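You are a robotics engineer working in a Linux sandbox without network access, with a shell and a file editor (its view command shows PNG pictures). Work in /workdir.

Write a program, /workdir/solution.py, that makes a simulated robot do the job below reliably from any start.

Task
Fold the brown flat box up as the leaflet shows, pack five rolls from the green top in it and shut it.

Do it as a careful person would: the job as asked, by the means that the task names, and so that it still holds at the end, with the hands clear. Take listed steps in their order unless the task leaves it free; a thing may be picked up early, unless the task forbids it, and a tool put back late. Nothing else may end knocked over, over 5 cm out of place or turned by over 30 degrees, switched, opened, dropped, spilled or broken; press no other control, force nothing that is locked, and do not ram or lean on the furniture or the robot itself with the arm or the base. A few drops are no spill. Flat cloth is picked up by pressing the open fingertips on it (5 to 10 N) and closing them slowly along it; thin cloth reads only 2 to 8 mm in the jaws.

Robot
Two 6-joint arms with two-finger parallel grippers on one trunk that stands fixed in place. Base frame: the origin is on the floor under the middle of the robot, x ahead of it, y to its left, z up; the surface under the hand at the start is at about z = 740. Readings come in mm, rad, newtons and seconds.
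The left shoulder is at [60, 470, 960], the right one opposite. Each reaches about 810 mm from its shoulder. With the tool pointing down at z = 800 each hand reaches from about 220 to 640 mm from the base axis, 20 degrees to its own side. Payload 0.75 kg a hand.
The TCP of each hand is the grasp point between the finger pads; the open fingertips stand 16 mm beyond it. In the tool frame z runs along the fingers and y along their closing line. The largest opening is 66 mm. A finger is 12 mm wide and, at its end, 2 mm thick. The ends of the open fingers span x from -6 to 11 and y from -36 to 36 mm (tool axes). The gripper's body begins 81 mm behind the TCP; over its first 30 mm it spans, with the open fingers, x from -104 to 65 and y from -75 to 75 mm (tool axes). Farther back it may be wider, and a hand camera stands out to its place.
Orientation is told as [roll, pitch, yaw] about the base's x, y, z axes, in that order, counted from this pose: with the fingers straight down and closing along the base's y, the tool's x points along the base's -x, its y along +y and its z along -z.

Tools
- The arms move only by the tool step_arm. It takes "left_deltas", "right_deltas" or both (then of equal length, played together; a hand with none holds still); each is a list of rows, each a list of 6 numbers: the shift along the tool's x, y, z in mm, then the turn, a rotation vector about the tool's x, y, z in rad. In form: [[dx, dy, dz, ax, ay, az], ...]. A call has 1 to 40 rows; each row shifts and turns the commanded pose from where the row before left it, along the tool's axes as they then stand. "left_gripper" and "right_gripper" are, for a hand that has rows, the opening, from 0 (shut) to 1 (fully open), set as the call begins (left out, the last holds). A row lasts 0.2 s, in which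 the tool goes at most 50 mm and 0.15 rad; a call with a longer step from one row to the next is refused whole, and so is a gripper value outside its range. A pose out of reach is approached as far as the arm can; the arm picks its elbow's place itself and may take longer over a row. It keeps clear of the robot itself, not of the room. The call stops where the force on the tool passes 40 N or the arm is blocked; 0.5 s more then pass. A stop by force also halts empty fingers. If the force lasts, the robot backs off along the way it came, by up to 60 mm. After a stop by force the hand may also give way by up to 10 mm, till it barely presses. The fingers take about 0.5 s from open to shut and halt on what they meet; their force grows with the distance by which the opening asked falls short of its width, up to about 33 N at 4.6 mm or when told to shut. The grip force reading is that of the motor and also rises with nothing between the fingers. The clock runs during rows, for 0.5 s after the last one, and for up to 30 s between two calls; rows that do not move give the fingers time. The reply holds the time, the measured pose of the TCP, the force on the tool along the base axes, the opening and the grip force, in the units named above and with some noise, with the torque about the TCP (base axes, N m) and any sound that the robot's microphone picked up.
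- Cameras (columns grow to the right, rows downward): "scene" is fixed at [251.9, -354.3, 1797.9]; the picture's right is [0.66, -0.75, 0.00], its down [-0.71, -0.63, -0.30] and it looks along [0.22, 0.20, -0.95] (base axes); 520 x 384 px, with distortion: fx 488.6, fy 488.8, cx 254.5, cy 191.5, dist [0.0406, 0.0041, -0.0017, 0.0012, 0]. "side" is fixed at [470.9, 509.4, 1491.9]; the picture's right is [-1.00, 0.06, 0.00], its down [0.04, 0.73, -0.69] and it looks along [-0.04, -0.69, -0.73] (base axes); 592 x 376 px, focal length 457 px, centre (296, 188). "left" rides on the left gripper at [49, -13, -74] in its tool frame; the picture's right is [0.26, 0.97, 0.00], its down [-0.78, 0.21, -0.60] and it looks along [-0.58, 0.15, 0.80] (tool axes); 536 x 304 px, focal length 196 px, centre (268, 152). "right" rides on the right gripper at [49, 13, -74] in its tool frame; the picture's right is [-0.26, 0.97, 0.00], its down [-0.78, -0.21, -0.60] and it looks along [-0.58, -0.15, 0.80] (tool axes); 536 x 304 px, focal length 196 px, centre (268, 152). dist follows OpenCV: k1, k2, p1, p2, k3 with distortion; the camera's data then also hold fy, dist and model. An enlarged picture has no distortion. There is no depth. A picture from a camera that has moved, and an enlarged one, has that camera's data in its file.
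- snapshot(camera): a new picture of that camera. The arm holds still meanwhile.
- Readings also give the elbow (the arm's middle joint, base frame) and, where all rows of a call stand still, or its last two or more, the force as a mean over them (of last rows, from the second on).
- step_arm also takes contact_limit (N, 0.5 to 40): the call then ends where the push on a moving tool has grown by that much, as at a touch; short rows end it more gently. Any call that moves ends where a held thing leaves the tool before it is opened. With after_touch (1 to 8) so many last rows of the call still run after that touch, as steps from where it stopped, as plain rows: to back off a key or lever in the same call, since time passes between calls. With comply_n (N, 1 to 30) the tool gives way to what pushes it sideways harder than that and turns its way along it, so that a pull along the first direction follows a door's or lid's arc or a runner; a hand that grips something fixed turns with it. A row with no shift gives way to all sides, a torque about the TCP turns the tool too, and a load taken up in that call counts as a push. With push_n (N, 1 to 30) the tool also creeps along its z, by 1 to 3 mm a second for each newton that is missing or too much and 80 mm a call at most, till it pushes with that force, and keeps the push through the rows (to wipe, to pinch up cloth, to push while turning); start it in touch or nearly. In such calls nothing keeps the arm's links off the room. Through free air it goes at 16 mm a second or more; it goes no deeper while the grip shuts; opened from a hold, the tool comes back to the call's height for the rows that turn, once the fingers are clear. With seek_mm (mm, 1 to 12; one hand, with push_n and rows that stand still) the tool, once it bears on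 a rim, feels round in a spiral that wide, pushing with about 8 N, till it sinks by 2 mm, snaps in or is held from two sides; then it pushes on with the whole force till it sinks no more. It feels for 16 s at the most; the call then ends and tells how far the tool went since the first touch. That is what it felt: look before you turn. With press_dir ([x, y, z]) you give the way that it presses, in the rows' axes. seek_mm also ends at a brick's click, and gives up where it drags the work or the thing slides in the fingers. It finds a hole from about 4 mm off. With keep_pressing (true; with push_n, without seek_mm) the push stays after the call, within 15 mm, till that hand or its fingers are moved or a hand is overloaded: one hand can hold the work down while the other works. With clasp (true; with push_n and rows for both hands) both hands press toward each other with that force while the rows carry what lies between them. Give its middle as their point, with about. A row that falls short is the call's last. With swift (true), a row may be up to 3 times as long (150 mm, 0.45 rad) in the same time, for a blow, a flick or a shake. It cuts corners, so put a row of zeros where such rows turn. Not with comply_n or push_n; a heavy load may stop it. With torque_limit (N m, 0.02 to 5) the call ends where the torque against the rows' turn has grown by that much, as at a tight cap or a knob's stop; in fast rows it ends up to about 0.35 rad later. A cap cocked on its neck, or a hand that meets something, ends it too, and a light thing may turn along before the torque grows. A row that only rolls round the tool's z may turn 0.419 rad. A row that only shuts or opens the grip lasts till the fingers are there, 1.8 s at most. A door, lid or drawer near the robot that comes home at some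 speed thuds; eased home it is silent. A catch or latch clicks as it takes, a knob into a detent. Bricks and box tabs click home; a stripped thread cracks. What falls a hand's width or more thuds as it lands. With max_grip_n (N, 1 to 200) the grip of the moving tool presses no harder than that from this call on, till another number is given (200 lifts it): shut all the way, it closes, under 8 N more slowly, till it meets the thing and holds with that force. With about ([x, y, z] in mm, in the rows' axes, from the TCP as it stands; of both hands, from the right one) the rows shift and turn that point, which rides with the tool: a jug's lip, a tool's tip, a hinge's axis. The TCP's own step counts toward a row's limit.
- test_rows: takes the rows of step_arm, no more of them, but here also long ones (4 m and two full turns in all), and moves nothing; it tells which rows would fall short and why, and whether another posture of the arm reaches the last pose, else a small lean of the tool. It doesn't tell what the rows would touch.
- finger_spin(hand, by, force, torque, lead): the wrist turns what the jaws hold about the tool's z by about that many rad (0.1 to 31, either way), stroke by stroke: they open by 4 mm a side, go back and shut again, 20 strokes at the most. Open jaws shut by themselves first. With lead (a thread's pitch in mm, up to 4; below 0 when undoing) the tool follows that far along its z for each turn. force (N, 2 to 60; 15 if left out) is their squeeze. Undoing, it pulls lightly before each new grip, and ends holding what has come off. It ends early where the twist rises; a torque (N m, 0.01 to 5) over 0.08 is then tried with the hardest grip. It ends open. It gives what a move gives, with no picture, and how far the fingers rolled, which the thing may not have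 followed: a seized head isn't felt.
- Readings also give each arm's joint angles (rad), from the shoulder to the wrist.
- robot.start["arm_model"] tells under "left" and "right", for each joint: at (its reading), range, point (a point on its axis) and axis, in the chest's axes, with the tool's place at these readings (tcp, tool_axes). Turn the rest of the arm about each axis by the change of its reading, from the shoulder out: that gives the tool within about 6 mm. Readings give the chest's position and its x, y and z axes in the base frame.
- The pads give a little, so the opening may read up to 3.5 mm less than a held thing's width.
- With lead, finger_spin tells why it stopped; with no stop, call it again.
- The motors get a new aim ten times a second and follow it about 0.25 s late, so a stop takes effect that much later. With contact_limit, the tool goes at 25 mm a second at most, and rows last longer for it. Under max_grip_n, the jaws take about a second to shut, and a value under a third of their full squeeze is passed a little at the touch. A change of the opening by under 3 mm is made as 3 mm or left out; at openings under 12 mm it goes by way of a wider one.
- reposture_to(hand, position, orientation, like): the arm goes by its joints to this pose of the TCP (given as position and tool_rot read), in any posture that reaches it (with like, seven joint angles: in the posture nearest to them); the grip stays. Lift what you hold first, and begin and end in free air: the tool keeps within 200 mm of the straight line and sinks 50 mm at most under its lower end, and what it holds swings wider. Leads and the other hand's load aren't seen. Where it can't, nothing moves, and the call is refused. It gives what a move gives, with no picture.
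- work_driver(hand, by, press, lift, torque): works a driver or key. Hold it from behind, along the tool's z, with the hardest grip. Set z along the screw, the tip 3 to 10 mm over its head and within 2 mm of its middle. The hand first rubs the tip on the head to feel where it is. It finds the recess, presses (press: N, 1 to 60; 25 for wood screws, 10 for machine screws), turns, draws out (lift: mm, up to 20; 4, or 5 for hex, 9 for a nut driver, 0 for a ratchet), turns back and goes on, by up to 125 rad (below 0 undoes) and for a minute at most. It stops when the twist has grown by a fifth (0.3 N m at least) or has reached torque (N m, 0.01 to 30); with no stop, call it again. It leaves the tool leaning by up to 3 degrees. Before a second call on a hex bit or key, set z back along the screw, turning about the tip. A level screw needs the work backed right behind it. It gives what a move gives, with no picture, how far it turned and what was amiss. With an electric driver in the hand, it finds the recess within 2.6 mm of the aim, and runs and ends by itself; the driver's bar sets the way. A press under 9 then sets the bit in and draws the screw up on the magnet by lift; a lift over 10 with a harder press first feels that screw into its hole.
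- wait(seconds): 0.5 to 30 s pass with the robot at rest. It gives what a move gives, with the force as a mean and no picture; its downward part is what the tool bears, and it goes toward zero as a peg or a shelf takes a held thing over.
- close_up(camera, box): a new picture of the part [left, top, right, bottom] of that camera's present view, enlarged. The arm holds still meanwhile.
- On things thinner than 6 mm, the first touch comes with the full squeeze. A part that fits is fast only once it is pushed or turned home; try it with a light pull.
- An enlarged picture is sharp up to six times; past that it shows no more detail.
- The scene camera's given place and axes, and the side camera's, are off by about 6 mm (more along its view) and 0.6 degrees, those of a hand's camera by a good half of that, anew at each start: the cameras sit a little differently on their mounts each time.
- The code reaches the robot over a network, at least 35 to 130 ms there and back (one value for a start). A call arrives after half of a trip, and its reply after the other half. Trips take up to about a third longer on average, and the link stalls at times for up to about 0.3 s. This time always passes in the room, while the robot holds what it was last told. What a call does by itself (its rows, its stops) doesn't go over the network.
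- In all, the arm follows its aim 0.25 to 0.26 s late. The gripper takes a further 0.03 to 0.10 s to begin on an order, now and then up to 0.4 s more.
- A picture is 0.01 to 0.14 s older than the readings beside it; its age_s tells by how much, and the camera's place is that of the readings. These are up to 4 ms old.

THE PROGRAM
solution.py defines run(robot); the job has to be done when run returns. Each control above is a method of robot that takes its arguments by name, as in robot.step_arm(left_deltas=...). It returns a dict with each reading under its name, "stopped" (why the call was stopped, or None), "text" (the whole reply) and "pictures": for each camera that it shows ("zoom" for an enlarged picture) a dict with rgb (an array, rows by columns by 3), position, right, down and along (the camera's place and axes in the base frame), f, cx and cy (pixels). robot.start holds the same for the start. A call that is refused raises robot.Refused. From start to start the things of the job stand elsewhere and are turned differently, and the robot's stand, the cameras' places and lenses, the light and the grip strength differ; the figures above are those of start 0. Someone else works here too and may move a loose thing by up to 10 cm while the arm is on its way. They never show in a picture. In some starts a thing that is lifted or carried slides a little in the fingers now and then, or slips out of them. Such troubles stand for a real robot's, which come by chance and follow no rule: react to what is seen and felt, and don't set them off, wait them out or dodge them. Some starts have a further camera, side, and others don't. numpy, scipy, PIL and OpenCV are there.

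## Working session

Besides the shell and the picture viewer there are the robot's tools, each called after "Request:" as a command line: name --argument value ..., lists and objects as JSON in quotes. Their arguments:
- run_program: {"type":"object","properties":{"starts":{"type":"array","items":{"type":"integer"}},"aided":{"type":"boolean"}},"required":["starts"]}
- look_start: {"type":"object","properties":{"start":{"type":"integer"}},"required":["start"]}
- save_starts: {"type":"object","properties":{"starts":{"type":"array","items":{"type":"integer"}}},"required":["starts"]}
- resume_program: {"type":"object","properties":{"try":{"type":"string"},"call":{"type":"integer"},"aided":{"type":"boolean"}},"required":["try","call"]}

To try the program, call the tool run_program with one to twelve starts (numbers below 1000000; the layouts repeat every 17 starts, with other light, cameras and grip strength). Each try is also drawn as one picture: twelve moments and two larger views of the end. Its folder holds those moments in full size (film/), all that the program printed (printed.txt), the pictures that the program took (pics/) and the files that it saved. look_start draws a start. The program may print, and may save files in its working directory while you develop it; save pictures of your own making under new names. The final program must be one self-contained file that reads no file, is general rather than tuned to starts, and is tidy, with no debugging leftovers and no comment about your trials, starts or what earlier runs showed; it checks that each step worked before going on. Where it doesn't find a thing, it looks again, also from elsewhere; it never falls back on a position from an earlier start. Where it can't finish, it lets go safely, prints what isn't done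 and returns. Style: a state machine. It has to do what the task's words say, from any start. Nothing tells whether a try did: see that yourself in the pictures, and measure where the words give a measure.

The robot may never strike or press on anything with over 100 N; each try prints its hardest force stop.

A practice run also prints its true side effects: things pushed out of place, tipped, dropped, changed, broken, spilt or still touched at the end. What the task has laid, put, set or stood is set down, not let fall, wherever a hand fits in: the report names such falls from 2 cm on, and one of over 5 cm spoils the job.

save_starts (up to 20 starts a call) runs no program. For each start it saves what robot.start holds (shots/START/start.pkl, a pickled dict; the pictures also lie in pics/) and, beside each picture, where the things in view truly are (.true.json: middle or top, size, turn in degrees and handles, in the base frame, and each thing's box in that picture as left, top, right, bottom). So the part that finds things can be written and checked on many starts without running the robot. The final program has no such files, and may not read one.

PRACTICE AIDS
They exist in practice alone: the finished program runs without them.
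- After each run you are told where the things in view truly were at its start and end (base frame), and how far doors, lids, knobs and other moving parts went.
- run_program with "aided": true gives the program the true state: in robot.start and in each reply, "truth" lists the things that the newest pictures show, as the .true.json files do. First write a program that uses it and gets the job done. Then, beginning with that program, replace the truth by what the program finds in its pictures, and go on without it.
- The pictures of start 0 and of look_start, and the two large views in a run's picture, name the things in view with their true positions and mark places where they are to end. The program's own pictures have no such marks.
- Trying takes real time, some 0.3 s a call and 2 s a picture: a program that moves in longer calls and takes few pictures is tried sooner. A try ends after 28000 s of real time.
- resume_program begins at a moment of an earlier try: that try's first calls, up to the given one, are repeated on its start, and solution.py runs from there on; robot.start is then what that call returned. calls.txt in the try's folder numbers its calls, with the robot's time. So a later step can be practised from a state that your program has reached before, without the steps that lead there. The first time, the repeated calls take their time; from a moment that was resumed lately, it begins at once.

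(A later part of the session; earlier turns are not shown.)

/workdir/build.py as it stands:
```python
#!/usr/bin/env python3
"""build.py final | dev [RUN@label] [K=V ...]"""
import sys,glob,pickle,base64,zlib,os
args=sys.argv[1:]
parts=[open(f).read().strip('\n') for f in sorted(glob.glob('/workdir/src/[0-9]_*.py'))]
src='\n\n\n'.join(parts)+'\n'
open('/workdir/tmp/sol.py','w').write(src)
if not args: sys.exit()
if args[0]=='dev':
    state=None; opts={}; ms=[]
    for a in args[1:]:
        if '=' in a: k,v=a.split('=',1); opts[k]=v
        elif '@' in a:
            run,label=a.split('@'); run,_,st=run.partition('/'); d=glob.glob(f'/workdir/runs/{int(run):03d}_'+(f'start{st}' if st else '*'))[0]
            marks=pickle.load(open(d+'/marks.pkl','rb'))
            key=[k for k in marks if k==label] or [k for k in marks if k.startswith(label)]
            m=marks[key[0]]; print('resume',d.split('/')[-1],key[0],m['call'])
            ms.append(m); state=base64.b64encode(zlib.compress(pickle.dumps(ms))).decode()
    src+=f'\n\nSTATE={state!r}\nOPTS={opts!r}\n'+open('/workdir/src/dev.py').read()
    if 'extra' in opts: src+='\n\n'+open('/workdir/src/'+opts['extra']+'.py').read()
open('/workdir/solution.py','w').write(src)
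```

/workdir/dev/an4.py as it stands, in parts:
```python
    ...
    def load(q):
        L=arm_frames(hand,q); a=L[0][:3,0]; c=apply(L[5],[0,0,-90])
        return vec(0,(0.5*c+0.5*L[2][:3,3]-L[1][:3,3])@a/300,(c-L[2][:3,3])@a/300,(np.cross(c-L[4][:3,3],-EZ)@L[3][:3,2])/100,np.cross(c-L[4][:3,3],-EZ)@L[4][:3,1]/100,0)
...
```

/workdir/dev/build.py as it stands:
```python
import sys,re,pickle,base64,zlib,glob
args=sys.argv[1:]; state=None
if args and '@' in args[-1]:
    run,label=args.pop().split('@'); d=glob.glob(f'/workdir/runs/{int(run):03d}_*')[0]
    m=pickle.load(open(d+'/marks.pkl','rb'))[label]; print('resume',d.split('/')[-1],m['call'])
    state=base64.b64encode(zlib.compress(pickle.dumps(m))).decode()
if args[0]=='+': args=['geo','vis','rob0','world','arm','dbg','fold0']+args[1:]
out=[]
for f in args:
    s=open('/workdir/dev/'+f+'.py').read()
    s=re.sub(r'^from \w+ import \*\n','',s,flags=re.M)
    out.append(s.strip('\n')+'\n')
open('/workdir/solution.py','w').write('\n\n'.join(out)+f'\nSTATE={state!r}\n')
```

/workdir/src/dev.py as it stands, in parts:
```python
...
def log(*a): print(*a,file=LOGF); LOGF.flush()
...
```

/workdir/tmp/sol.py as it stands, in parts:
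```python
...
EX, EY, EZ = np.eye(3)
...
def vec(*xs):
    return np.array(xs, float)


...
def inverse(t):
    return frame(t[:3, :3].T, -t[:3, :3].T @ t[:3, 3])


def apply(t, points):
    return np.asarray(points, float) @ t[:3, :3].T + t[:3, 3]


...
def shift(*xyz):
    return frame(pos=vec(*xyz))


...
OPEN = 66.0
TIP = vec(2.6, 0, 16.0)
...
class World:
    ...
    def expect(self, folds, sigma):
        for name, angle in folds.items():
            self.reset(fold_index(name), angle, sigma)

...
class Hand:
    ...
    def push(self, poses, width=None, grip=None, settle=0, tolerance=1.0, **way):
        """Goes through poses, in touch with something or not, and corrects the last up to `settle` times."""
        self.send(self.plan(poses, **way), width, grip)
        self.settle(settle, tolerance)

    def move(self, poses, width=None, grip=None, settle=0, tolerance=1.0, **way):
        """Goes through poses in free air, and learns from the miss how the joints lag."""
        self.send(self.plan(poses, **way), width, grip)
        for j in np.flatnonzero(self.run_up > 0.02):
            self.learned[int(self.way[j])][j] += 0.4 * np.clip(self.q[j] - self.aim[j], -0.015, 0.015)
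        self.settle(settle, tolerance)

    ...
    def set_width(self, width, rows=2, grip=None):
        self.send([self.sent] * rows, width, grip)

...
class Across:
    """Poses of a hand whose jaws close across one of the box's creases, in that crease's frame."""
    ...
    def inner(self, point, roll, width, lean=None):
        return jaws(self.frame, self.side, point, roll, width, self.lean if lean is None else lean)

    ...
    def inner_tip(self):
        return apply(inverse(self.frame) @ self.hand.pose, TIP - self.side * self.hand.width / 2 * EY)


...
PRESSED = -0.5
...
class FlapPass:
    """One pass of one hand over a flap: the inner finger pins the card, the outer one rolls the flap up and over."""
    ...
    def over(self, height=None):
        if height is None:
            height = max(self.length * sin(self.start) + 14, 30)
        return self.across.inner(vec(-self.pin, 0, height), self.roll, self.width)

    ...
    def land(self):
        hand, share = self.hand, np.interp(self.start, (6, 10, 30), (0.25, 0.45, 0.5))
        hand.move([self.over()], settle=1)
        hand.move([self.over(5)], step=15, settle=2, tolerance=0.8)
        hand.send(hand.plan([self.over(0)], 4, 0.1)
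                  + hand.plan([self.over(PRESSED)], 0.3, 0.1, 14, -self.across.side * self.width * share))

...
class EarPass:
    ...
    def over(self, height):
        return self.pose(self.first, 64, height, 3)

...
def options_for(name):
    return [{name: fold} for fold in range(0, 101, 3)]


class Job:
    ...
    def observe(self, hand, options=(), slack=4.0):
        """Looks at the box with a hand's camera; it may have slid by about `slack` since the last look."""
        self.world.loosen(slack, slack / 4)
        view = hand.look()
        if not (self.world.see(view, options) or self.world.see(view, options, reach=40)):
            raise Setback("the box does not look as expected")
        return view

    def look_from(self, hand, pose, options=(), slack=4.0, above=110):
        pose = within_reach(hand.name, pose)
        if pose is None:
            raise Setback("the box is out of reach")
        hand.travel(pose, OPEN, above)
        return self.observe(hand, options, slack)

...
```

```bash
cd /workdir; python3 - <<'E'
import json,glob
for k in range(17):
    th=[t for f in glob.glob(f'/workdir/shots/{k}/pics/*.true.json') for t in json.load(open(f))['things']]
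    b=[t for t in th if t['name']=='brown flat box'][0]
    print(k,[round(c) for c in b['centre'][:2]],round((b['yaw']+360)%360-180),end=' | ')
E
echo; grep -h "g[0-9]* " runs/070_start*/log.txt | head -0; for s in 0 1 3 4 5 7 15; do echo "## $s $(grep -m1 ' w5[0-9] g[23][0-9]' runs/070_start$s/log.txt | grep -o ' g[0-9]*')"; sed -n '/MARK near_side/,$p' runs/070_start$s/log.txt | grep -m3 -E "fold:(1044|1072)" | sed -E 's/ [0-9]+s / /' | cut -c1-125; done; cat > src/x1.py <<'E'
def experiment(job):
    hand=job.right; name='near side'
    for grip,press,pull,dr in ((8,15.5,3,0),(14,19,3,0),(8,15.5,3,-1.5),(8,15.5,0,0)):
        across = Across(hand, name, 0)
        job.look_from(hand, across.inner(vec(-45, 0, 110), 0, OPEN) @ shift(80, 0, 0), options_for(name), 10)
        job.world.expect({name:0},1)
        work = FlapPass(across, name)
        hand.move([work.over(70), work.over()], work.width); job.observe(hand, slack=0.5)
        work = FlapPass(across, name); work.roll+=dr; work.land()
        log('VARIANT',grip,press,pull,dr)
        hand.set_width(work.width - 14, rows=1, grip=grip)
        tip=-across.inner_tip()[0]; side=across.side; w=hand.width
        hand.push([across.inner(vec(-tip - pull, 0, PRESSED), work.roll, w)],step=2,twist=0.025,press=press,at=-side*w/4)
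        for roll in (0,2,4,6,8):
            hand.push([across.inner(vec(-tip - pull, 0, PRESSED), roll, w)],54,grip+1,step=4,twist=0.035,press=press,at=-side*w/2)
            T=inverse(across.frame)@hand.pose; log('    tips',apply(T,TIP-side*hand.width/2*EY),apply(T,TIP+side*hand.width/2*EY),np.degrees(hand.q-hand.aim))
        hand.push([across.inner(vec(-tip, 0, PRESSED), 0, w)],66,200); hand.move([work.over(70)])
E
./build.py dev 70/7@near_side.45 extra=x1
```

```text
0 [449, -232] 22 | 1 [531, -317] -1 | 2 [435, -249] -1 | 3 [439, -175] 2 | 4 [448, -245] 27 | 5 [481, -305] 17 | 6 [450, -174] -9 | 7 [447, -117] -42 | 8 [388, -252] 2 | 9 [457, -232] -15 | 10 [447, -235] 24 | 11 [411, -333] 26 | 12 [404, -219] -12 | 13 [479, -197] -13 | 14 [433, -153] -2 | 15 [447, -162] -5 | 16 [516, -298] -9 | 
## 0  g34
97 fold:1044 R1 tip -131,0,1 miss 1,0,2 w60 g8 F1,-1,21 |  box 447 -233 22 
98 fold:1072 R12 tip -127,2,10 miss -1,2,2 w59 g9 F-16,-4,22 | NS=21 box 449 -232 22 
99 fold:1072 R9 tip -120,2,18 miss 1,2,2 w57 g8 F-20,-2,27 | NS=38 box 452 -230 22 
## 1  g21
118 fold:1044 R1 tip -129,-0,1 miss 3,-0,2 w61 g8 F0,-2,22 |  box 443 -320 0 
119 fold:1072 R14 tip -127,-1,11 miss -4,-1,2 w60 g8 F-15,-5,26 | NS=22 box 443 -320 0 
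120 fold:1072 R9 tip -121,-1,18 miss -3,-1,2 w58 g8 F-18,-3,26 | NS=40 box 444 -319 0 
## 3  g33
71 fold:1044 R1 tip -130,-1,1 miss 2,-1,1 w61 g7 F6,6,18 |  box 438 -175 2 
72 fold:1072 R13 tip -127,0,10 miss -3,0,1 w60 g7 F-14,-11,21 | NS=21 box 438 -174 2 
73 fold:1072 R9 tip -121,1,17 miss -2,1,1 w58 g6 F-17,-8,23 | NS=38 box 440 -172 3 
## 4  g33
85 fold:1044 R1 tip -131,0,2 miss 1,0,2 w63 g7 F-3,0,24 |  box 420 -247 27 
86 fold:1072 R12 tip -128,0,11 miss -3,0,2 w59 g7 F-14,-4,22 | NS=20 box 419 -247 27 
87 fold:1072 R9 tip -121,1,18 miss -1,1,2 w58 g6 F-18,-2,25 | NS=38 box 421 -246 27 
## 5  g22
129 fold:1044 R1 tip -132,-2,1 miss -0,-2,2 w62 g6 F-1,1,30 |  box 434 -307 19 
130 fold:1072 R12 tip -129,-2,11 miss -2,-2,2 w59 g7 F-16,1,23 | NS=21 box 435 -307 19 
131 fold:1072 R9 tip -123,-3,18 miss -1,-3,1 w57 g4 F-18,1,28 | NS=38 box 437 -306 19 
## 7  g21
56 fold:1044 R1 tip -130,1,0 miss 2,1,1 w61 g8 F1,-4,20 |  box 447 -117 -42 
57 fold:1072 R13 tip -126,-3,9 miss -2,-3,0 w55 g0 F-3,14,10 |  box 447 -119 -41 
58 fold:1072 R9 tip -122,-5,15 miss -3,-5,-2 w52 g0 F-7,-9,22 |  box 447 -119 -41 
## 15  g29
69 fold:1044 R1 tip -135,1,1 miss -4,1,2 w63 g6 F0,-1,25 |  box 445 -162 -5 
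70 fold:1072 R11 tip -131,1,10 miss -1,1,1 w56 g0 F-11,-11,20 |  box 445 -162 -5 
71 fold:1072 R9 tip -127,1,16 miss -2,1,-0 w54 g0 F-15,-9,23 |  box 445 -161 -4 
resume 070_start7 near_side.45 45
```

```bash
cd /workdir; wc -l src/*.py; cat src/6_job.py
```

```text
  268 src/1_geometry.py
  357 src/2_vision.py
  114 src/3_world.py
  229 src/4_rig.py
  247 src/5_moves.py
  690 src/6_job.py
  115 src/dev.py
   17 src/x1.py
 2037 total
# ------------------------------------------------------------------------------------------------------------- job

PARKED = {"left": frame(DOWN, (300, 430, 1000)), "right": frame(DOWN, (300, -600, 1000))}
SIDES_PLACE = on_table(420, -255)
FOLDING_PLACE = on_table(414, -110)
ROLL_AREA = (220, -260), (700, 340)
ROLL_SEATS = ((48, -43), (-48, -43), (48, 37), (-48, 37), (0, -3))
EARS = {end: [f"{side} {end} ear" for side in ("near", "far")] for end in ("back", "front")}
EAR_IN = 54
LID_FLAPS = {"near wing": (85, 165), "far wing": (85, 165), "tuck": (55, 125)}
LOCKED = {**front_folds(90, 180), "near side": 89, "far side": 89, "near front ear": 90, "far front ear": 90}
FRONT_OPTIONS = [front_folds(front, lip) for front in range(0, 93, 6) for lip in range(0, 121, 8)]
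FRONT_OPTIONS += [front_folds(90, 180)]
LID_OPTIONS = [{"back": back, "lid": lid} for back in range(0, 91, 6) for lid in range(0, 97, 6)]


def options_for(name):
    return [{name: fold} for fold in range(0, 101, 3)]


class Job:
    """The state machine. Each state does one step, checks it and gives the next state."""

    def __init__(self, robot):
        self.robot, self.world = robot, World()
        self.left, self.right = (Hand(name, robot, self.world) for name in ("left", "right"))
        self.left.other, self.right.other = self.right, self.left
        self.scene = View("scene", robot.start["pictures"]["scene"])
        self.rolls, self.green, self.packed = [], None, []
        self.pinning = None

    # ---- looking

    def park(self, *hands):
        for hand in hands or (self.left, self.right):
            if apart(hand.goal, PARKED[hand.name])[0] > 20:
                hand.travel(PARKED[hand.name], OPEN, above=230)

    def scene_view(self, points=None):
        """A picture from the scene camera, enlarged to the part that holds the points if there are any."""
        if points is None:
            picture = self.robot.snapshot(camera="scene")["pictures"]["scene"]
        else:
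            self.scene.pose = self.world.camera(self.scene)
            at = self.scene.project(points)
            part = np.clip([*at.min(0), *at.max(0)], 0, [*self.scene.size] * 2)
            picture = self.robot.close_up(camera="scene", box=[int(v) for v in part])["pictures"]["zoom"]
        view = View("scene", picture)
        view.pose = self.world.camera(view)
        return view

    def locate(self, yaws):
        """Finds the box anywhere in the scene camera's picture."""
        self.park()
        view = self.scene_view()
        near = self.world.x[:2] if self.world.x[:2].any() else vec(450, -200)
        place, quality = find_box(view, self.world.folds(), near, yaws)
        if quality < 0.3:
            raise Setback("the box is not in the picture")
        for index, (value, sigma) in enumerate(zip(place, (20, 20, 0.06))):
            self.world.reset(index, value, sigma)
        self.world.see(view)

    def observe(self, hand, options=(), slack=4.0):
        """Looks at the box with a hand's camera; it may have slid by about `slack` since the last look."""
        self.world.loosen(slack, slack / 4)
        view = hand.look()
        if not (self.world.see(view, options) or self.world.see(view, options, reach=40)):
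            raise Setback("the box does not look as expected")
        return view

    def look_from(self, hand, pose, options=(), slack=4.0, above=110):
        pose = within_reach(hand.name, pose)
        if pose is None:
            raise Setback("the box is out of reach")
        hand.travel(pose, OPEN, above)
        return self.observe(hand, options, slack)

    def calibrate(self, hand, centre, views):
        """Looks at the box in several postures, which tells how far off the arm's joints read."""
        for offset, toward, tilt, spin in views:
            tip = apply(self.world.box(), centre) + offset
            back = unit((SHOULDER[hand.name] - tip) * (1, 1, 0))
            while spare_reach(hand.name, pointing(tip, toward, tilt, spin)) < 20:
                tip = tip + 10 * back
            self.look_from(hand, pointing(tip, toward, tilt, spin), slack=0.3)

    def list_rolls(self):
        """Finds the rolls on the green top and maps where the top is free."""
        self.park()
        grid = level_grid(*ROLL_AREA, 5, TABLE_Z)
        views = self.scene_view(grid[::10, ::10].reshape(-1, 3)), self.left.look()
        self.rolls, green = [], np.zeros(grid.shape[:2], bool)
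        for view in views:
            if len(self.rolls) + len(self.packed) < ROLLS:
                self.rolls += [roll for roll in find_rolls(view, *ROLL_AREA) if not self.in_box(roll)
                               and all(np.linalg.norm(roll - other) > 45 for other in self.rolls)]
            card, seen = view.from_above(view.card, grid)
            green |= (card < -0.3) & seen
        for roll in self.rolls:
            green |= np.linalg.norm(grid[..., :2] - roll, axis=2) < ROLL_RADIUS + 14
        green = cv2.morphologyEx(green.astype(np.uint8), cv2.MORPH_CLOSE, np.ones((3, 3), np.uint8))
        margin = 5 * cv2.distanceTransform(green, cv2.DIST_L2, 5)
        self.green = [grid[margin > least][:, :2] for least in (ROLL_RADIUS + 10, ROLL_RADIUS - 2)]

    def rolls_in_box(self):
        view = self.look_from(self.left, self.world.box() @ pointing(vec(-40, 85, 125), -70, 5))
        middle = self.world.x[:2]
        return [roll for roll in find_rolls(view, middle - 110, middle + 110, TABLE_Z + CARD, 1.0)
                if self.in_box(roll)]

    def in_box(self, point):
        return (np.abs(apply(inverse(self.world.box()), vec(*point, 0))[:2]) < (106, 81)).all()

    # ---- holding and shifting the box

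    def pin(self, hand):
        """Holds the base down with a hand's open fingertips, leaning away from the other hand."""
        if self.pinning is hand:
            return
        self.unpin()
        y, toward = (-30, 90) if hand is self.right else (45, -70)

        def pose(height):
            return self.world.box() @ pointing(vec(0, y, height + 2.3), toward, 30, 180)

        hand.travel(pose(85), 50)
        self.observe(hand)
        hand.move([pose(10)], step=25, settle=1)
        self.pinning = hand
        hand.send(hand.plan([pose(2)], 4, 0.1) + hand.plan([pose(1)], 0.3, 0.1, 22))

    def unpin(self):
        hand, self.pinning = self.pinning, None
        if hand:
            start = hand.goal
            hand.send(hand.plan([up(5) @ start], 2, 0.1) + hand.plan([up(95) @ start], 30, 0.1))

    def drag_blank(self):
        """Shifts the flat blank, with the fingertips pressed on it, until its near side lies handy."""
        hand = self.right

        def pose(height, by=0.0):
            return shift(by, 0, 0) @ self.world.box() @ pointing(vec(0, -40, height))

        for _ in range(3):
            nearest = apply(self.world.box(), np.vstack(list(CORNERS.values())))[:, 0].min()
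            by = max(266 - apply(self.world.box(), vec(-160, 0, 0))[0], min(200 - nearest, 0))
            if -30 < by < 10:
                return
            self.look_from(hand, pose(70))
            hand.move([pose(10)], step=20)
            hand.send(hand.plan([pose(2)], 4, 0.1) + hand.plan([pose(1)], 0.5, 0.1, 10)
                      + hand.plan([pose(1, by)], 12, 0.05, 10) + hand.plan([pose(5, by)], 2, 0.1)
                      + hand.plan([pose(70, by)], 30, 0.1))
            self.locate(self.world.x[2] + np.radians(np.arange(-20, 21, 4)))

    def bring(self, goal, mm=14, degrees=4):
        """Slides the box by its near side wall until it stands at the goal."""
        hand = self.right
        for _ in range(3):
            distance, angle = apart(self.world.box(), goal)
            if distance < mm and angle < degrees:
                return
            self.unpin()
            self.park(self.left)
            across, fold = Across(hand, "near side"), max(self.world.fold("near side"), 84)

            def pose(width, lift=0.0):
                return up(lift) @ across.middle(36 * xz(fold) - HALF * EZ, fold - 90, width)

            hand.travel(pose(40, 45), 40)
            self.observe(hand)
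            hand.move([pose(40)], step=15, settle=1)
            hand.push([pose(2)], 0)
            start = self.world.box()
            path = [between(start, goal, k) @ inverse(start) @ pose(2, 1.5) for k in np.linspace(0, 1, 6)]
            hand.push(path + [up(-1.5) @ path[-1]], step=20, twist=0.06)
            self.world.moved_to(goal)
            hand.set_width(40, rows=1)
            hand.move([pose(40, 70)])
            self.observe(hand, slack=8)
        raise Setback("the box does not come to its place")

    def hold_front(self, along, lean):
        """Takes the locked front wall in the left hand's jaws."""
        hand = self.left
        across = Across(hand, "front", along, lean)
        hand.travel(across.middle(vec(-3.5, 0, 75), 0, 36), 36)
        self.observe(hand)
        hand.move([across.middle(vec(-3.5, 0, 14), 0, 36)], step=15, settle=1)
        hand.set_width(0)
        if not 5 < hand.width < 14:
            raise Setback("the front wall is not in the jaws")

    def let_front_go(self):
        self.left.set_width(34)
        self.left.move([up(65) @ self.left.goal])

    # ---- folding

    def fold_flap(self, name, enough, last):
        """Folds a flap over with the right hand, pass by pass, until it stays up by itself."""
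        hand, reached = self.right, 0.0
        for _ in range(8):
            across = Across(hand, name, FLAP_ALONG[name])
            self.look_from(hand, across.inner(vec(-45, 0, 110), 0, OPEN) @ shift(80, 0, 0), options_for(name), 10)
            if self.world.fold(name) >= enough - (6 if reached > last - 5 else 0):
                return
            work = FlapPass(across, name)
            hand.move([work.over(70), work.over()], work.width)
            self.observe(hand, slack=0.5)
            work = FlapPass(across, name)
            work.land()
            reached = work.fold(last)
            self.world.expect({name: max(rest_after(reached), work.start)}, 10)
            self.world.expect({ear: self.world.fold(ear) for ear in carried_by([name]) - {name}}, 1.5)
        raise Setback(f"the {name} does not stay up")

    def fold_ear(self, name):
        """Draws an ear in with the right hand, pass by pass, until it stays in by itself."""
        hand, side = self.right, PANELS[name][0]
        for _ in range(5):
            work = EarPass(hand, name)
            self.look_from(hand, work.over(95), options_for(name), 6)
            if self.world.fold(name) > EAR_IN:
                return
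            work = EarPass(hand, name)
            hand.move([work.over(66)], 64)
            self.observe(hand, slack=0.5)
            self.world.expect({name: EarPass(hand, name).fold()}, 8)
            self.world.expect({side: self.world.fold(side) - 2}, 3)
        raise Setback(f"the {name} does not stay in")

    def sweep_ear(self, hand, name, last):
        """Turns an ear in with the shut fingers while the other hand holds the box."""
        first = max(self.world.fold(name) - 12, -5)
        height = 30
        spin = min((90, -90), key=lambda s: hand.wrist_turn(ear_pose(hand, name, 90, height, s)))

        def pose(fold, gap=0.0):
            return ear_pose(hand, name, fold, height, spin, gap)

        hand.travel(up(50) @ pose(first, 8), 0)
        self.observe(hand, slack=1)
        hand.move([pose(first, 8)], step=15, settle=1)
        hand.push([pose(fold) for fold in np.linspace(first, last, 12)], step=8)
        hand.push([pose(last + 6)], step=8)
        rest = rest_after(last)
        hand.push([pose(fold) for fold in np.linspace(last, rest - 12, 6)] + [up(50) @ pose(rest - 12)], step=15)
        self.world.expect({name: max(rest, first)}, 6)

    def look_at_front(self):
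        """Gives the folds of the front wall and of its lip, the rim with the inner wall."""
        across = Across(self.left, "front")
        self.look_from(self.left, across.outer(vec(75, 0, 120), -5) @ shift(45, 0, 0), FRONT_OPTIONS)
        return max(self.world.fold("front"), 0), max(self.world.fold("rim") + self.world.fold("inner"), 0)

    def lift_front(self, front, lip):
        """Goes under the raised lip and carries the front wall upright."""
        hand = self.left
        across = Across(hand, "front")

        def outer(point):
            return across.outer(point, -35)

        depth = min((lip_point(front, lip, 57.5)[2] - 2) / sin(50), 32)
        path = [lip_point(front + b, l, 57.5) - depth * xz(max(front + b + l, 50)) for b, l in ((0, lip), (0, 35), (5, 50))]
        hand.travel(outer(path[0] + vec(45, 0, 25)), OPEN)
        hand.move([outer(path[0] + vec(20, 0, 1)), outer(path[0] + vec(4, 0, 0))], step=10, settle=1)
        rise = ((10, 45, 20), (20, 42, 14), (35, 38, 14), (50, 36, 14), (65, 36, 14), (80, 36, 14), (94, 36, 14))
        path += [lip_point(*stage) for stage in rise if stage[0] > front + 5]
        hand.push([outer(point) for point in path], step=5)
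        back = lip_point(70, 30, 14), lip_point(50, 25, 14), lip_point(45, 22, 14, 25), lip_point(45, 22, 70, 45)
        hand.push([outer(point) for point in back], step=10)
        self.world.expect(front_folds(40, 24), 10)
        self.world.expect({name: self.world.fold(name) - 5 for name in ("near side", "far side")}, 6)

    def hold_side(self, name, press=0):
        """Takes a side wall in the right hand's jaws and holds it a little past upright."""
        hand, box = self.right, self.world.box()
        hand.move([up(max(TABLE_Z + 90 - hand.goal[2, 3], 0)) @ hand.goal, side_pose(box, name, 30, 90, 9, 45)],
                  48, FULL_GRIP, step=25)
        hand.move([side_pose(box, name, 30, 90, 9)], step=15, settle=1)
        hand.push([side_pose(box, name, 30, 90, 4)] + [side_pose(box, name, 30, 94)] * 2, 0)
        if press:
            hand.push([side_pose(box, name, 29.5, 94)], step=0.2, press=press)

    def let_side_go(self, name):
        hand, box = self.right, self.world.box()
        hand.push([side_pose(box, name, 30, 92)])
        hand.set_width(30, rows=1)
        hand.move([side_pose(box, name, 30, 90, 0, 50)])

    def roll_lip_over(self, lip):
        """Pushes the front wall up against the ears, sets the sides upright and squeezes the lip down inside."""
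        hand = self.left
        across = Across(hand, "front", -35, -10)

        def pose(point, roll, width):
            return across.inner(point + 3 * xz(roll), roll, width)

        def fold_to(stages, width):
            hand.push([pose(lip_point(b, l, 33), roll, width) for b, l, roll in stages], width,
                      step=4, settle=1, tolerance=2)

        hand.travel(pose(vec(140, 0, 45), -42, 4), 4, above=150)
        self.unpin()
        self.hold_side("near side", press=7)
< truncated lines 320-388 >
...g.norm(found - other) > 25 for other in others)]
            if not seen:
                raise Setback("a roll is not where it was")
            roll = min(seen, key=lambda found: np.linalg.norm(found - aimed))
            if np.linalg.norm(roll - aimed) < 20:
                break
        take, put, spot = self.plan_carry(hand, roll, spots, others)
        hand.move([up(22) @ take], settle=1, tolerance=2)
        hand.move([take], step=15, settle=1)
        hand.set_width(0)
        if not 48 < hand.width < 57:
            raise Setback("the roll is not in the jaws")
        hand.taken_at = take
        hand.travel(up(lift) @ put, above=lift + 23, settle=1, tolerance=2)
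        self.set_down(hand, put)
        return spot

    @staticmethod
    def set_down(hand, pose):
        hand.move([up(1) @ pose], step=15, settle=1)
        hand.taken_at, held = None, hand.width > 46
        hand.set_width(60, rows=1)
        hand.move([up(70) @ pose])
        if not held:
            raise Setback("the roll has slipped from the jaws")

    def shift_roll(self, hand, index, allowed, cost):
        """Carries a roll low over the top to the best of the allowed spots that is free."""
        others = self.rolls[:index] + self.rolls[index + 1:]
        spots = [spot for area in self.green for spot in sorted(filter(allowed, area), key=cost)
                 if all(np.linalg.norm(spot - other) > 63 for other in others)]
        self.rolls[index] = self.carry(hand, self.rolls[index], spots, others, 27)

    @staticmethod
    def is_aside(point, margin=0):
        return (point - margin > (270, 165)).all() and np.linalg.norm(point - SHOULDER["left"][:2]) + margin < 650

    def put_rolls_aside(self):
        """Brings all rolls on the top to the left, off the place where the box is folded and near the left hand."""
        for index in sorted(range(len(self.rolls)), key=lambda i: -self.rolls[i][1]):
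            if self.is_aside(self.rolls[index]):
                continue
            left, right = (np.linalg.norm(self.rolls[index] - SHOULDER[name][:2]) for name in ("left", "right"))
            if left > max(right, 680):
                self.park(self.left)
                self.shift_roll(self.right, index, lambda spot: spot[0] > 330,
                                lambda spot: np.linalg.norm(spot - (380, -10)))
                self.park(self.right)
            self.shift_roll(self.left, index, lambda spot: self.is_aside(spot, 12),
                            lambda spot: 5 * abs(spot[1] - 210) + spot[0])

    # ---- states

    def survey(self):
        self.locate(np.radians(np.arange(-180, 180, 4)))
        self.calibrate(self.right, vec(0, -70, 0), (((-60, -50, 115), 80, 0, 0), ((-20, 70, 95), 110, 20, -90),
                                                    ((-100, 40, 95), -140, 18, -130)))
        self.park(self.right)
        self.calibrate(self.left, vec(0, 150, 0), (((-20, 90, 115), -80, 20, 0), ((-90, 70, 95), -60, 15, -45),
                                                   ((20, 70, 90), -70, 35, 50)))
        return "clear"

    def clear(self):
        for _ in range(3):
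            self.list_rolls()
            if len(self.rolls) < ROLLS:
                raise Setback(f"only {len(self.rolls)} rolls are to be seen")
            if all(self.is_aside(roll) for roll in self.rolls):
                return "near_side"
            self.put_rolls_aside()
        raise Setback("the rolls do not stay aside")

    def near_side(self):
        self.park(self.left)
        if self.world.fold("near side") < 30:
            self.drag_blank()
        self.fold_flap("near side", 78, 148)
        return "far_side"

    def far_side(self):
        self.bring(SIDES_PLACE)
        self.fold_flap("far side", 78, 148)
        return "ears"

    def ears(self):
        for name in ("near front ear", "far front ear", "far back ear", "near back ear"):
            if self.world.fold(name) <= EAR_IN:
                self.bring(SIDES_PLACE, 35, 12)
                self.fold_ear(name)
        return "lip"

    def lip(self):
        self.bring(SIDES_PLACE, 35, 12)
        self.fold_flap("rim", 20, 64)
        return "front_wall"

    def front_wall(self):
        self.bring(FOLDING_PLACE, 20, 6)
        self.pin(self.right)
        for _ in range(4):
            front, lip = self.look_at_front()
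            if front > 26:
                return "lock"
            self.lift_front(front, max(lip, 15))
        raise Setback("the front wall does not stay up")

    def lock(self):
        lip = self.world.fold("rim") + self.world.fold("inner")
        if lip < 150:
            self.left.clicks = 0
            self.roll_lip_over(lip)
            self.click_tabs(-40)
        self.unpin()
        self.check_front()
        for along in (40, -40):
            if self.left.clicks < 2:
                self.park(self.right)
                self.hold_front(along, -22)
                self.click_tabs(along)
                self.check_front()
        return "lid_flaps"

    def lid_flaps(self):
        self.park(self.left)
        for name, (enough, last) in LID_FLAPS.items():
            if self.world.fold(name) < enough:
                self.bring(on_table(418, -110), 60 if name != "near wing" or self.world.x[0] > 408 else 8, 10)
                self.fold_flap(name, enough, last)
        return "back_ears"

    def back_ears(self):
        self.bring(FOLDING_PLACE, 30, 10)
        self.right.travel(self.world.box() @ pointing(vec(0, -220, 110), 90, 20), OPEN)
        self.hold_front(-40, -22)
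        for name in EARS["back"]:
            self.sweep_ear(self.right, name, 168)
        self.right.travel(self.world.box() @ pointing(vec(0, -220, 110), 90, 20), OPEN)
        start, held = self.world.box(), self.left.goal
        goal = on_table(395, min(60, *(roll[1] - 148 for roll in self.rolls)))
        self.left.push([up(1) @ between(start, goal, k) @ inverse(start) @ held for k in (0.3, 0.6, 1)],
                       step=15, settle=1)
        self.world.moved_to(goal)
        self.let_front_go()
        return "back_wall"

    def back_wall(self):
        for _ in range(3):
            if self.look_at_lid()[0] > 15:
                self.park(self.right)
                return "pack"
            self.crease_back()
        raise Setback("the lid does not stay off the top")

    def crease_back(self):
        """Tips the empty box forward, goes under the lid and raises it once, so that it stays off the top."""
        left, right = self.left, self.right
        self.hold_front(0, 0)
        across, box, held = Across(right, "back"), self.world.box(), left.goal
        right.travel(across.inner(vec(250, 0, 40), -45, 20), 20, above=150)

        def tipped(angle):
            return box @ about(vec(0, 83, 0), turn_deg(-EX, angle)) @ inverse(box) @ held

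        left.push([tipped(angle) for angle in (5, 10, 17)], twist=0.06)
        right.push([paddle(across, back, lid, width=20) for back, lid in ((14, 0), (20, 2), (25, 4))], step=16)
        left.push([tipped(angle) for angle in (12, 6, 0)], twist=0.06, press=3)
        rise = (33, 7), (42, 9), (52, 11), (62, 12), (72, 12), (80, 12)
        right.push([paddle(across, back, lid, width=20) for back, lid in rise], step=14)
        right.push([paddle(across, back, lid, width=20) for back, lid in rise[-2::-1] + ((22, 3), (12, 0))]
                   + [across.inner(vec(260, 0, 45), -45, 20)], step=20)
        self.let_front_go()
        self.world.expect({"back": 24, "lid": 0}, 8)

    def look_at_lid(self):
        """Gives the folds of the back wall and of the lid."""
        self.look_from(self.right, self.world.box() @ pointing(vec(-150, -170, 200), 20, 5), LID_OPTIONS, above=200)
        return self.world.fold("back"), self.world.fold("lid")

    def pack(self):
        for _ in range(ROLLS + 3):
            inside = self.rolls_in_box()
            seats = {seat: apply(self.world.box(), vec(*seat, 0))[:2] for seat in ROLL_SEATS}
            self.packed = [seat for seat in self.packed if any(np.linalg.norm(seats[seat] - roll) < 14 for roll in inside)]
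            if len(self.packed) == ROLLS:
                return "shut"
            strays = [roll for roll in inside if all(np.linalg.norm(seats[seat] - roll) >= 14 for seat in self.packed)]
            if not (strays or self.rolls):
                self.list_rolls()
            if not (strays or self.rolls):
                raise Setback("a roll is missing")
            seat = next(seat for seat in ROLL_SEATS if seat not in self.packed)
            roll = strays[0] if strays else self.rolls.pop(0)
            others = [other for other in inside + self.rolls if other is not roll]
            self.carry(self.left, roll, [seats[seat]], others, 24 if strays else 62)
            self.packed.append(seat)
        raise Setback("the rolls do not stay in their places")

    def shut(self):
        left, right = self.left, self.right
        low = np.dot(self.look_at_lid(), (1, 0.7)) - 9
        front, back = Across(left, "front"), Across(right, "back")
        self.look_from(left, poke(front, 125, 80, -35))
        left.move([poke(front, 100, 42), poke(front, 83, 42)], 0, step=12, settle=1)
        right.travel(back.inner(vec(260, 0, 45), -45, 20), 20, above=200)
        right.move([paddle(back, low, 0, width=20)], step=16)
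        rise = [stage for stage in ((25, 4), (33, 7), (42, 9), (52, 11), (62, 12), (72, 12), (82, 12), (90, 13))
                if stage[0] > low + 5]
        right.push([paddle(back, *stage, width=np.interp(stage[0], (25, 55), (20, OPEN))) for stage in rise], OPEN,
                   step=14)
        for stages in (((22, 122), (29, 100), (35, 76)), ((40, 58), (46, 53)), ((54, 47), (60, 49)), ((66, 48),)):
            right.push([paddle(back, 90, lid, at) for lid, at in stages], step=8, settle=1)
        tuck = self.world.fold("tuck")
        left.move([poke(front, 115, 50), poke(front, 115, 105), poke(front, *tuck_face(24, tuck, 32, 10))],
                  step=15, settle=1)
        for folds in ((tuck, 80, 95), (112,)):
            left.push([poke(front, *tuck_face(24, fold, 32)) for fold in folds], step=6, settle=1)
        for rise, fold, r in ((20, 110, 30), (16, 107, 28), (12, 103, 23)):
            right.push([paddle(back, 90, 90 - rise, 48)], step=2, settle=1, press=3, at=-back.side * OPEN / 2)
            left.push([poke(front, *tuck_face(rise, fold, r))], step=4)
        left.move([poke(front, 100, 68), poke(front, 130, 100)], step=15)
        for lid, press in ((84, 5), (89, 8)):
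            right.push([paddle(back, 90, lid, 48)], step=2, press=press, at=-back.side * OPEN / 2)
        off = paddle(back, 90, 86, 48)
        right.send(right.plan([off], 1, 0.1) + right.plan([off @ shift(0, 0, -70)], 20, 0.1))
        self.world.expect({"back": 89, "lid": 88, "tuck": 91, "near wing": 90, "far wing": 90,
                           "near back ear": 90, "far back ear": 90}, 2)
        return "check"

    def check(self):
        hand = self.left

        def pose(height):
            return self.world.box() @ pointing(vec(0, 55, height), 0, 0, 90)

        self.park(self.right)
        for _ in range(3):
            self.look_from(hand, self.world.box() @ pointing(vec(-30, 150, 110), -70, 10), LID_OPTIONS)
            gap = 180 - self.world.fold("back") - self.world.fold("lid")
            if gap > 12:
                break
            if gap < 1.5:
                self.park()
                return "done"
            hand.travel(pose(100), 50)
            hand.move([pose(90)], step=10, settle=1)
            hand.push([pose(60), pose(56)], step=4, press=10)
            hand.send(hand.plan([pose(60)], 2, 0.1) + hand.plan([pose(110)], 25, 0.1))
        raise Setback("the lid does not stay shut")

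    def let_go(self):
        """Sets down what is carried, opens both hands and lifts them clear."""
        self.pinning = None
        for hand in (self.left, self.right):
            hand.drop_plans()
            back, hand.taken_at = hand.taken_at, None
            if back is not None and hand.width > 46:
                hand.travel(up(30) @ back, above=90)
                self.set_down(hand, back)
            elif hand.pose[2, 3] < TABLE_Z + 130:
                hand.set_width(min(max(hand.width + 12, 30), OPEN), grip=FULL_GRIP)
                hand.move([hand.pose @ shift(0, 0, -75)], step=15)

    def recover(self, unsure):
        """Lets go, finds the box again and measures the folds that were being worked on."""
        self.let_go()
        self.locate(self.world.x[2] + np.radians(np.arange(-45, 46, 3)))
        if unsure:
            view = self.scene_view(apply(self.world.box(), level_grid((-190, -360), (191, 221), 20, 40).reshape(-1, 3)))
            for options in unsure:
                self.world.see(view, options, reach=24)


Step = collections.namedtuple("Step", "words retry unsure")
STEPS = {
    "survey": Step("finding the box", "survey", []),
    "clear": Step("putting the rolls aside", "clear", []),
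    "near_side": Step("folding up the near side", "near_side", [options_for("near side")]),
    "far_side": Step("folding up the far side", "far_side", [options_for("far side")]),
    "ears": Step("turning in the ears", "ears", [options_for(ear) for ear in EARS["front"] + EARS["back"]]),
    "lip": Step("creasing the front wall's lip", "lip", [FRONT_OPTIONS]),
    "front_wall": Step("folding up the front wall", "front_wall", [FRONT_OPTIONS]),
    "lock": Step("locking the front wall", "front_wall", [FRONT_OPTIONS]),
    "lid_flaps": Step("folding the lid's flaps", "lid_flaps", [options_for(flap) for flap in LID_FLAPS]),
    "back_ears": Step("setting the back ears", "back_ears", [options_for(ear) for ear in EARS["back"]]),
    "back_wall": Step("creasing the back wall", "back_wall", [LID_OPTIONS]),
    "pack": Step("packing the rolls", "pack", []),
    "shut": Step("shutting the lid", "shut", [LID_OPTIONS, options_for("tuck")]),
    "check": Step("pressing the lid home", "shut", [LID_OPTIONS, options_for("tuck")]),
}
TRIES = 6


def run(robot, job=None, state="survey"):
    job = job or Job(robot)
    setbacks, failed = collections.Counter(), None
    while state != "done" and max(setbacks.values(), default=0) < TRIES:
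        try:
            if failed:
                job.recover(STEPS[failed].unsure)
            failed = None
            state = getattr(job, state)()
        except (Setback, robot.Refused) as trouble:
            failed = failed or state
            print(f"Setback in {STEPS[failed].words}: {trouble}")
            setbacks[failed] += 1
            state = STEPS[failed].retry
    if state == "done":
        print("The box is folded, packed with five rolls and shut.")
        return
    with contextlib.suppress(Setback, robot.Refused):
        job.let_go()
        job.park()
    print("Not done:", ", ".join(step.words for step in list(STEPS.values())[list(STEPS).index(state):]))
```

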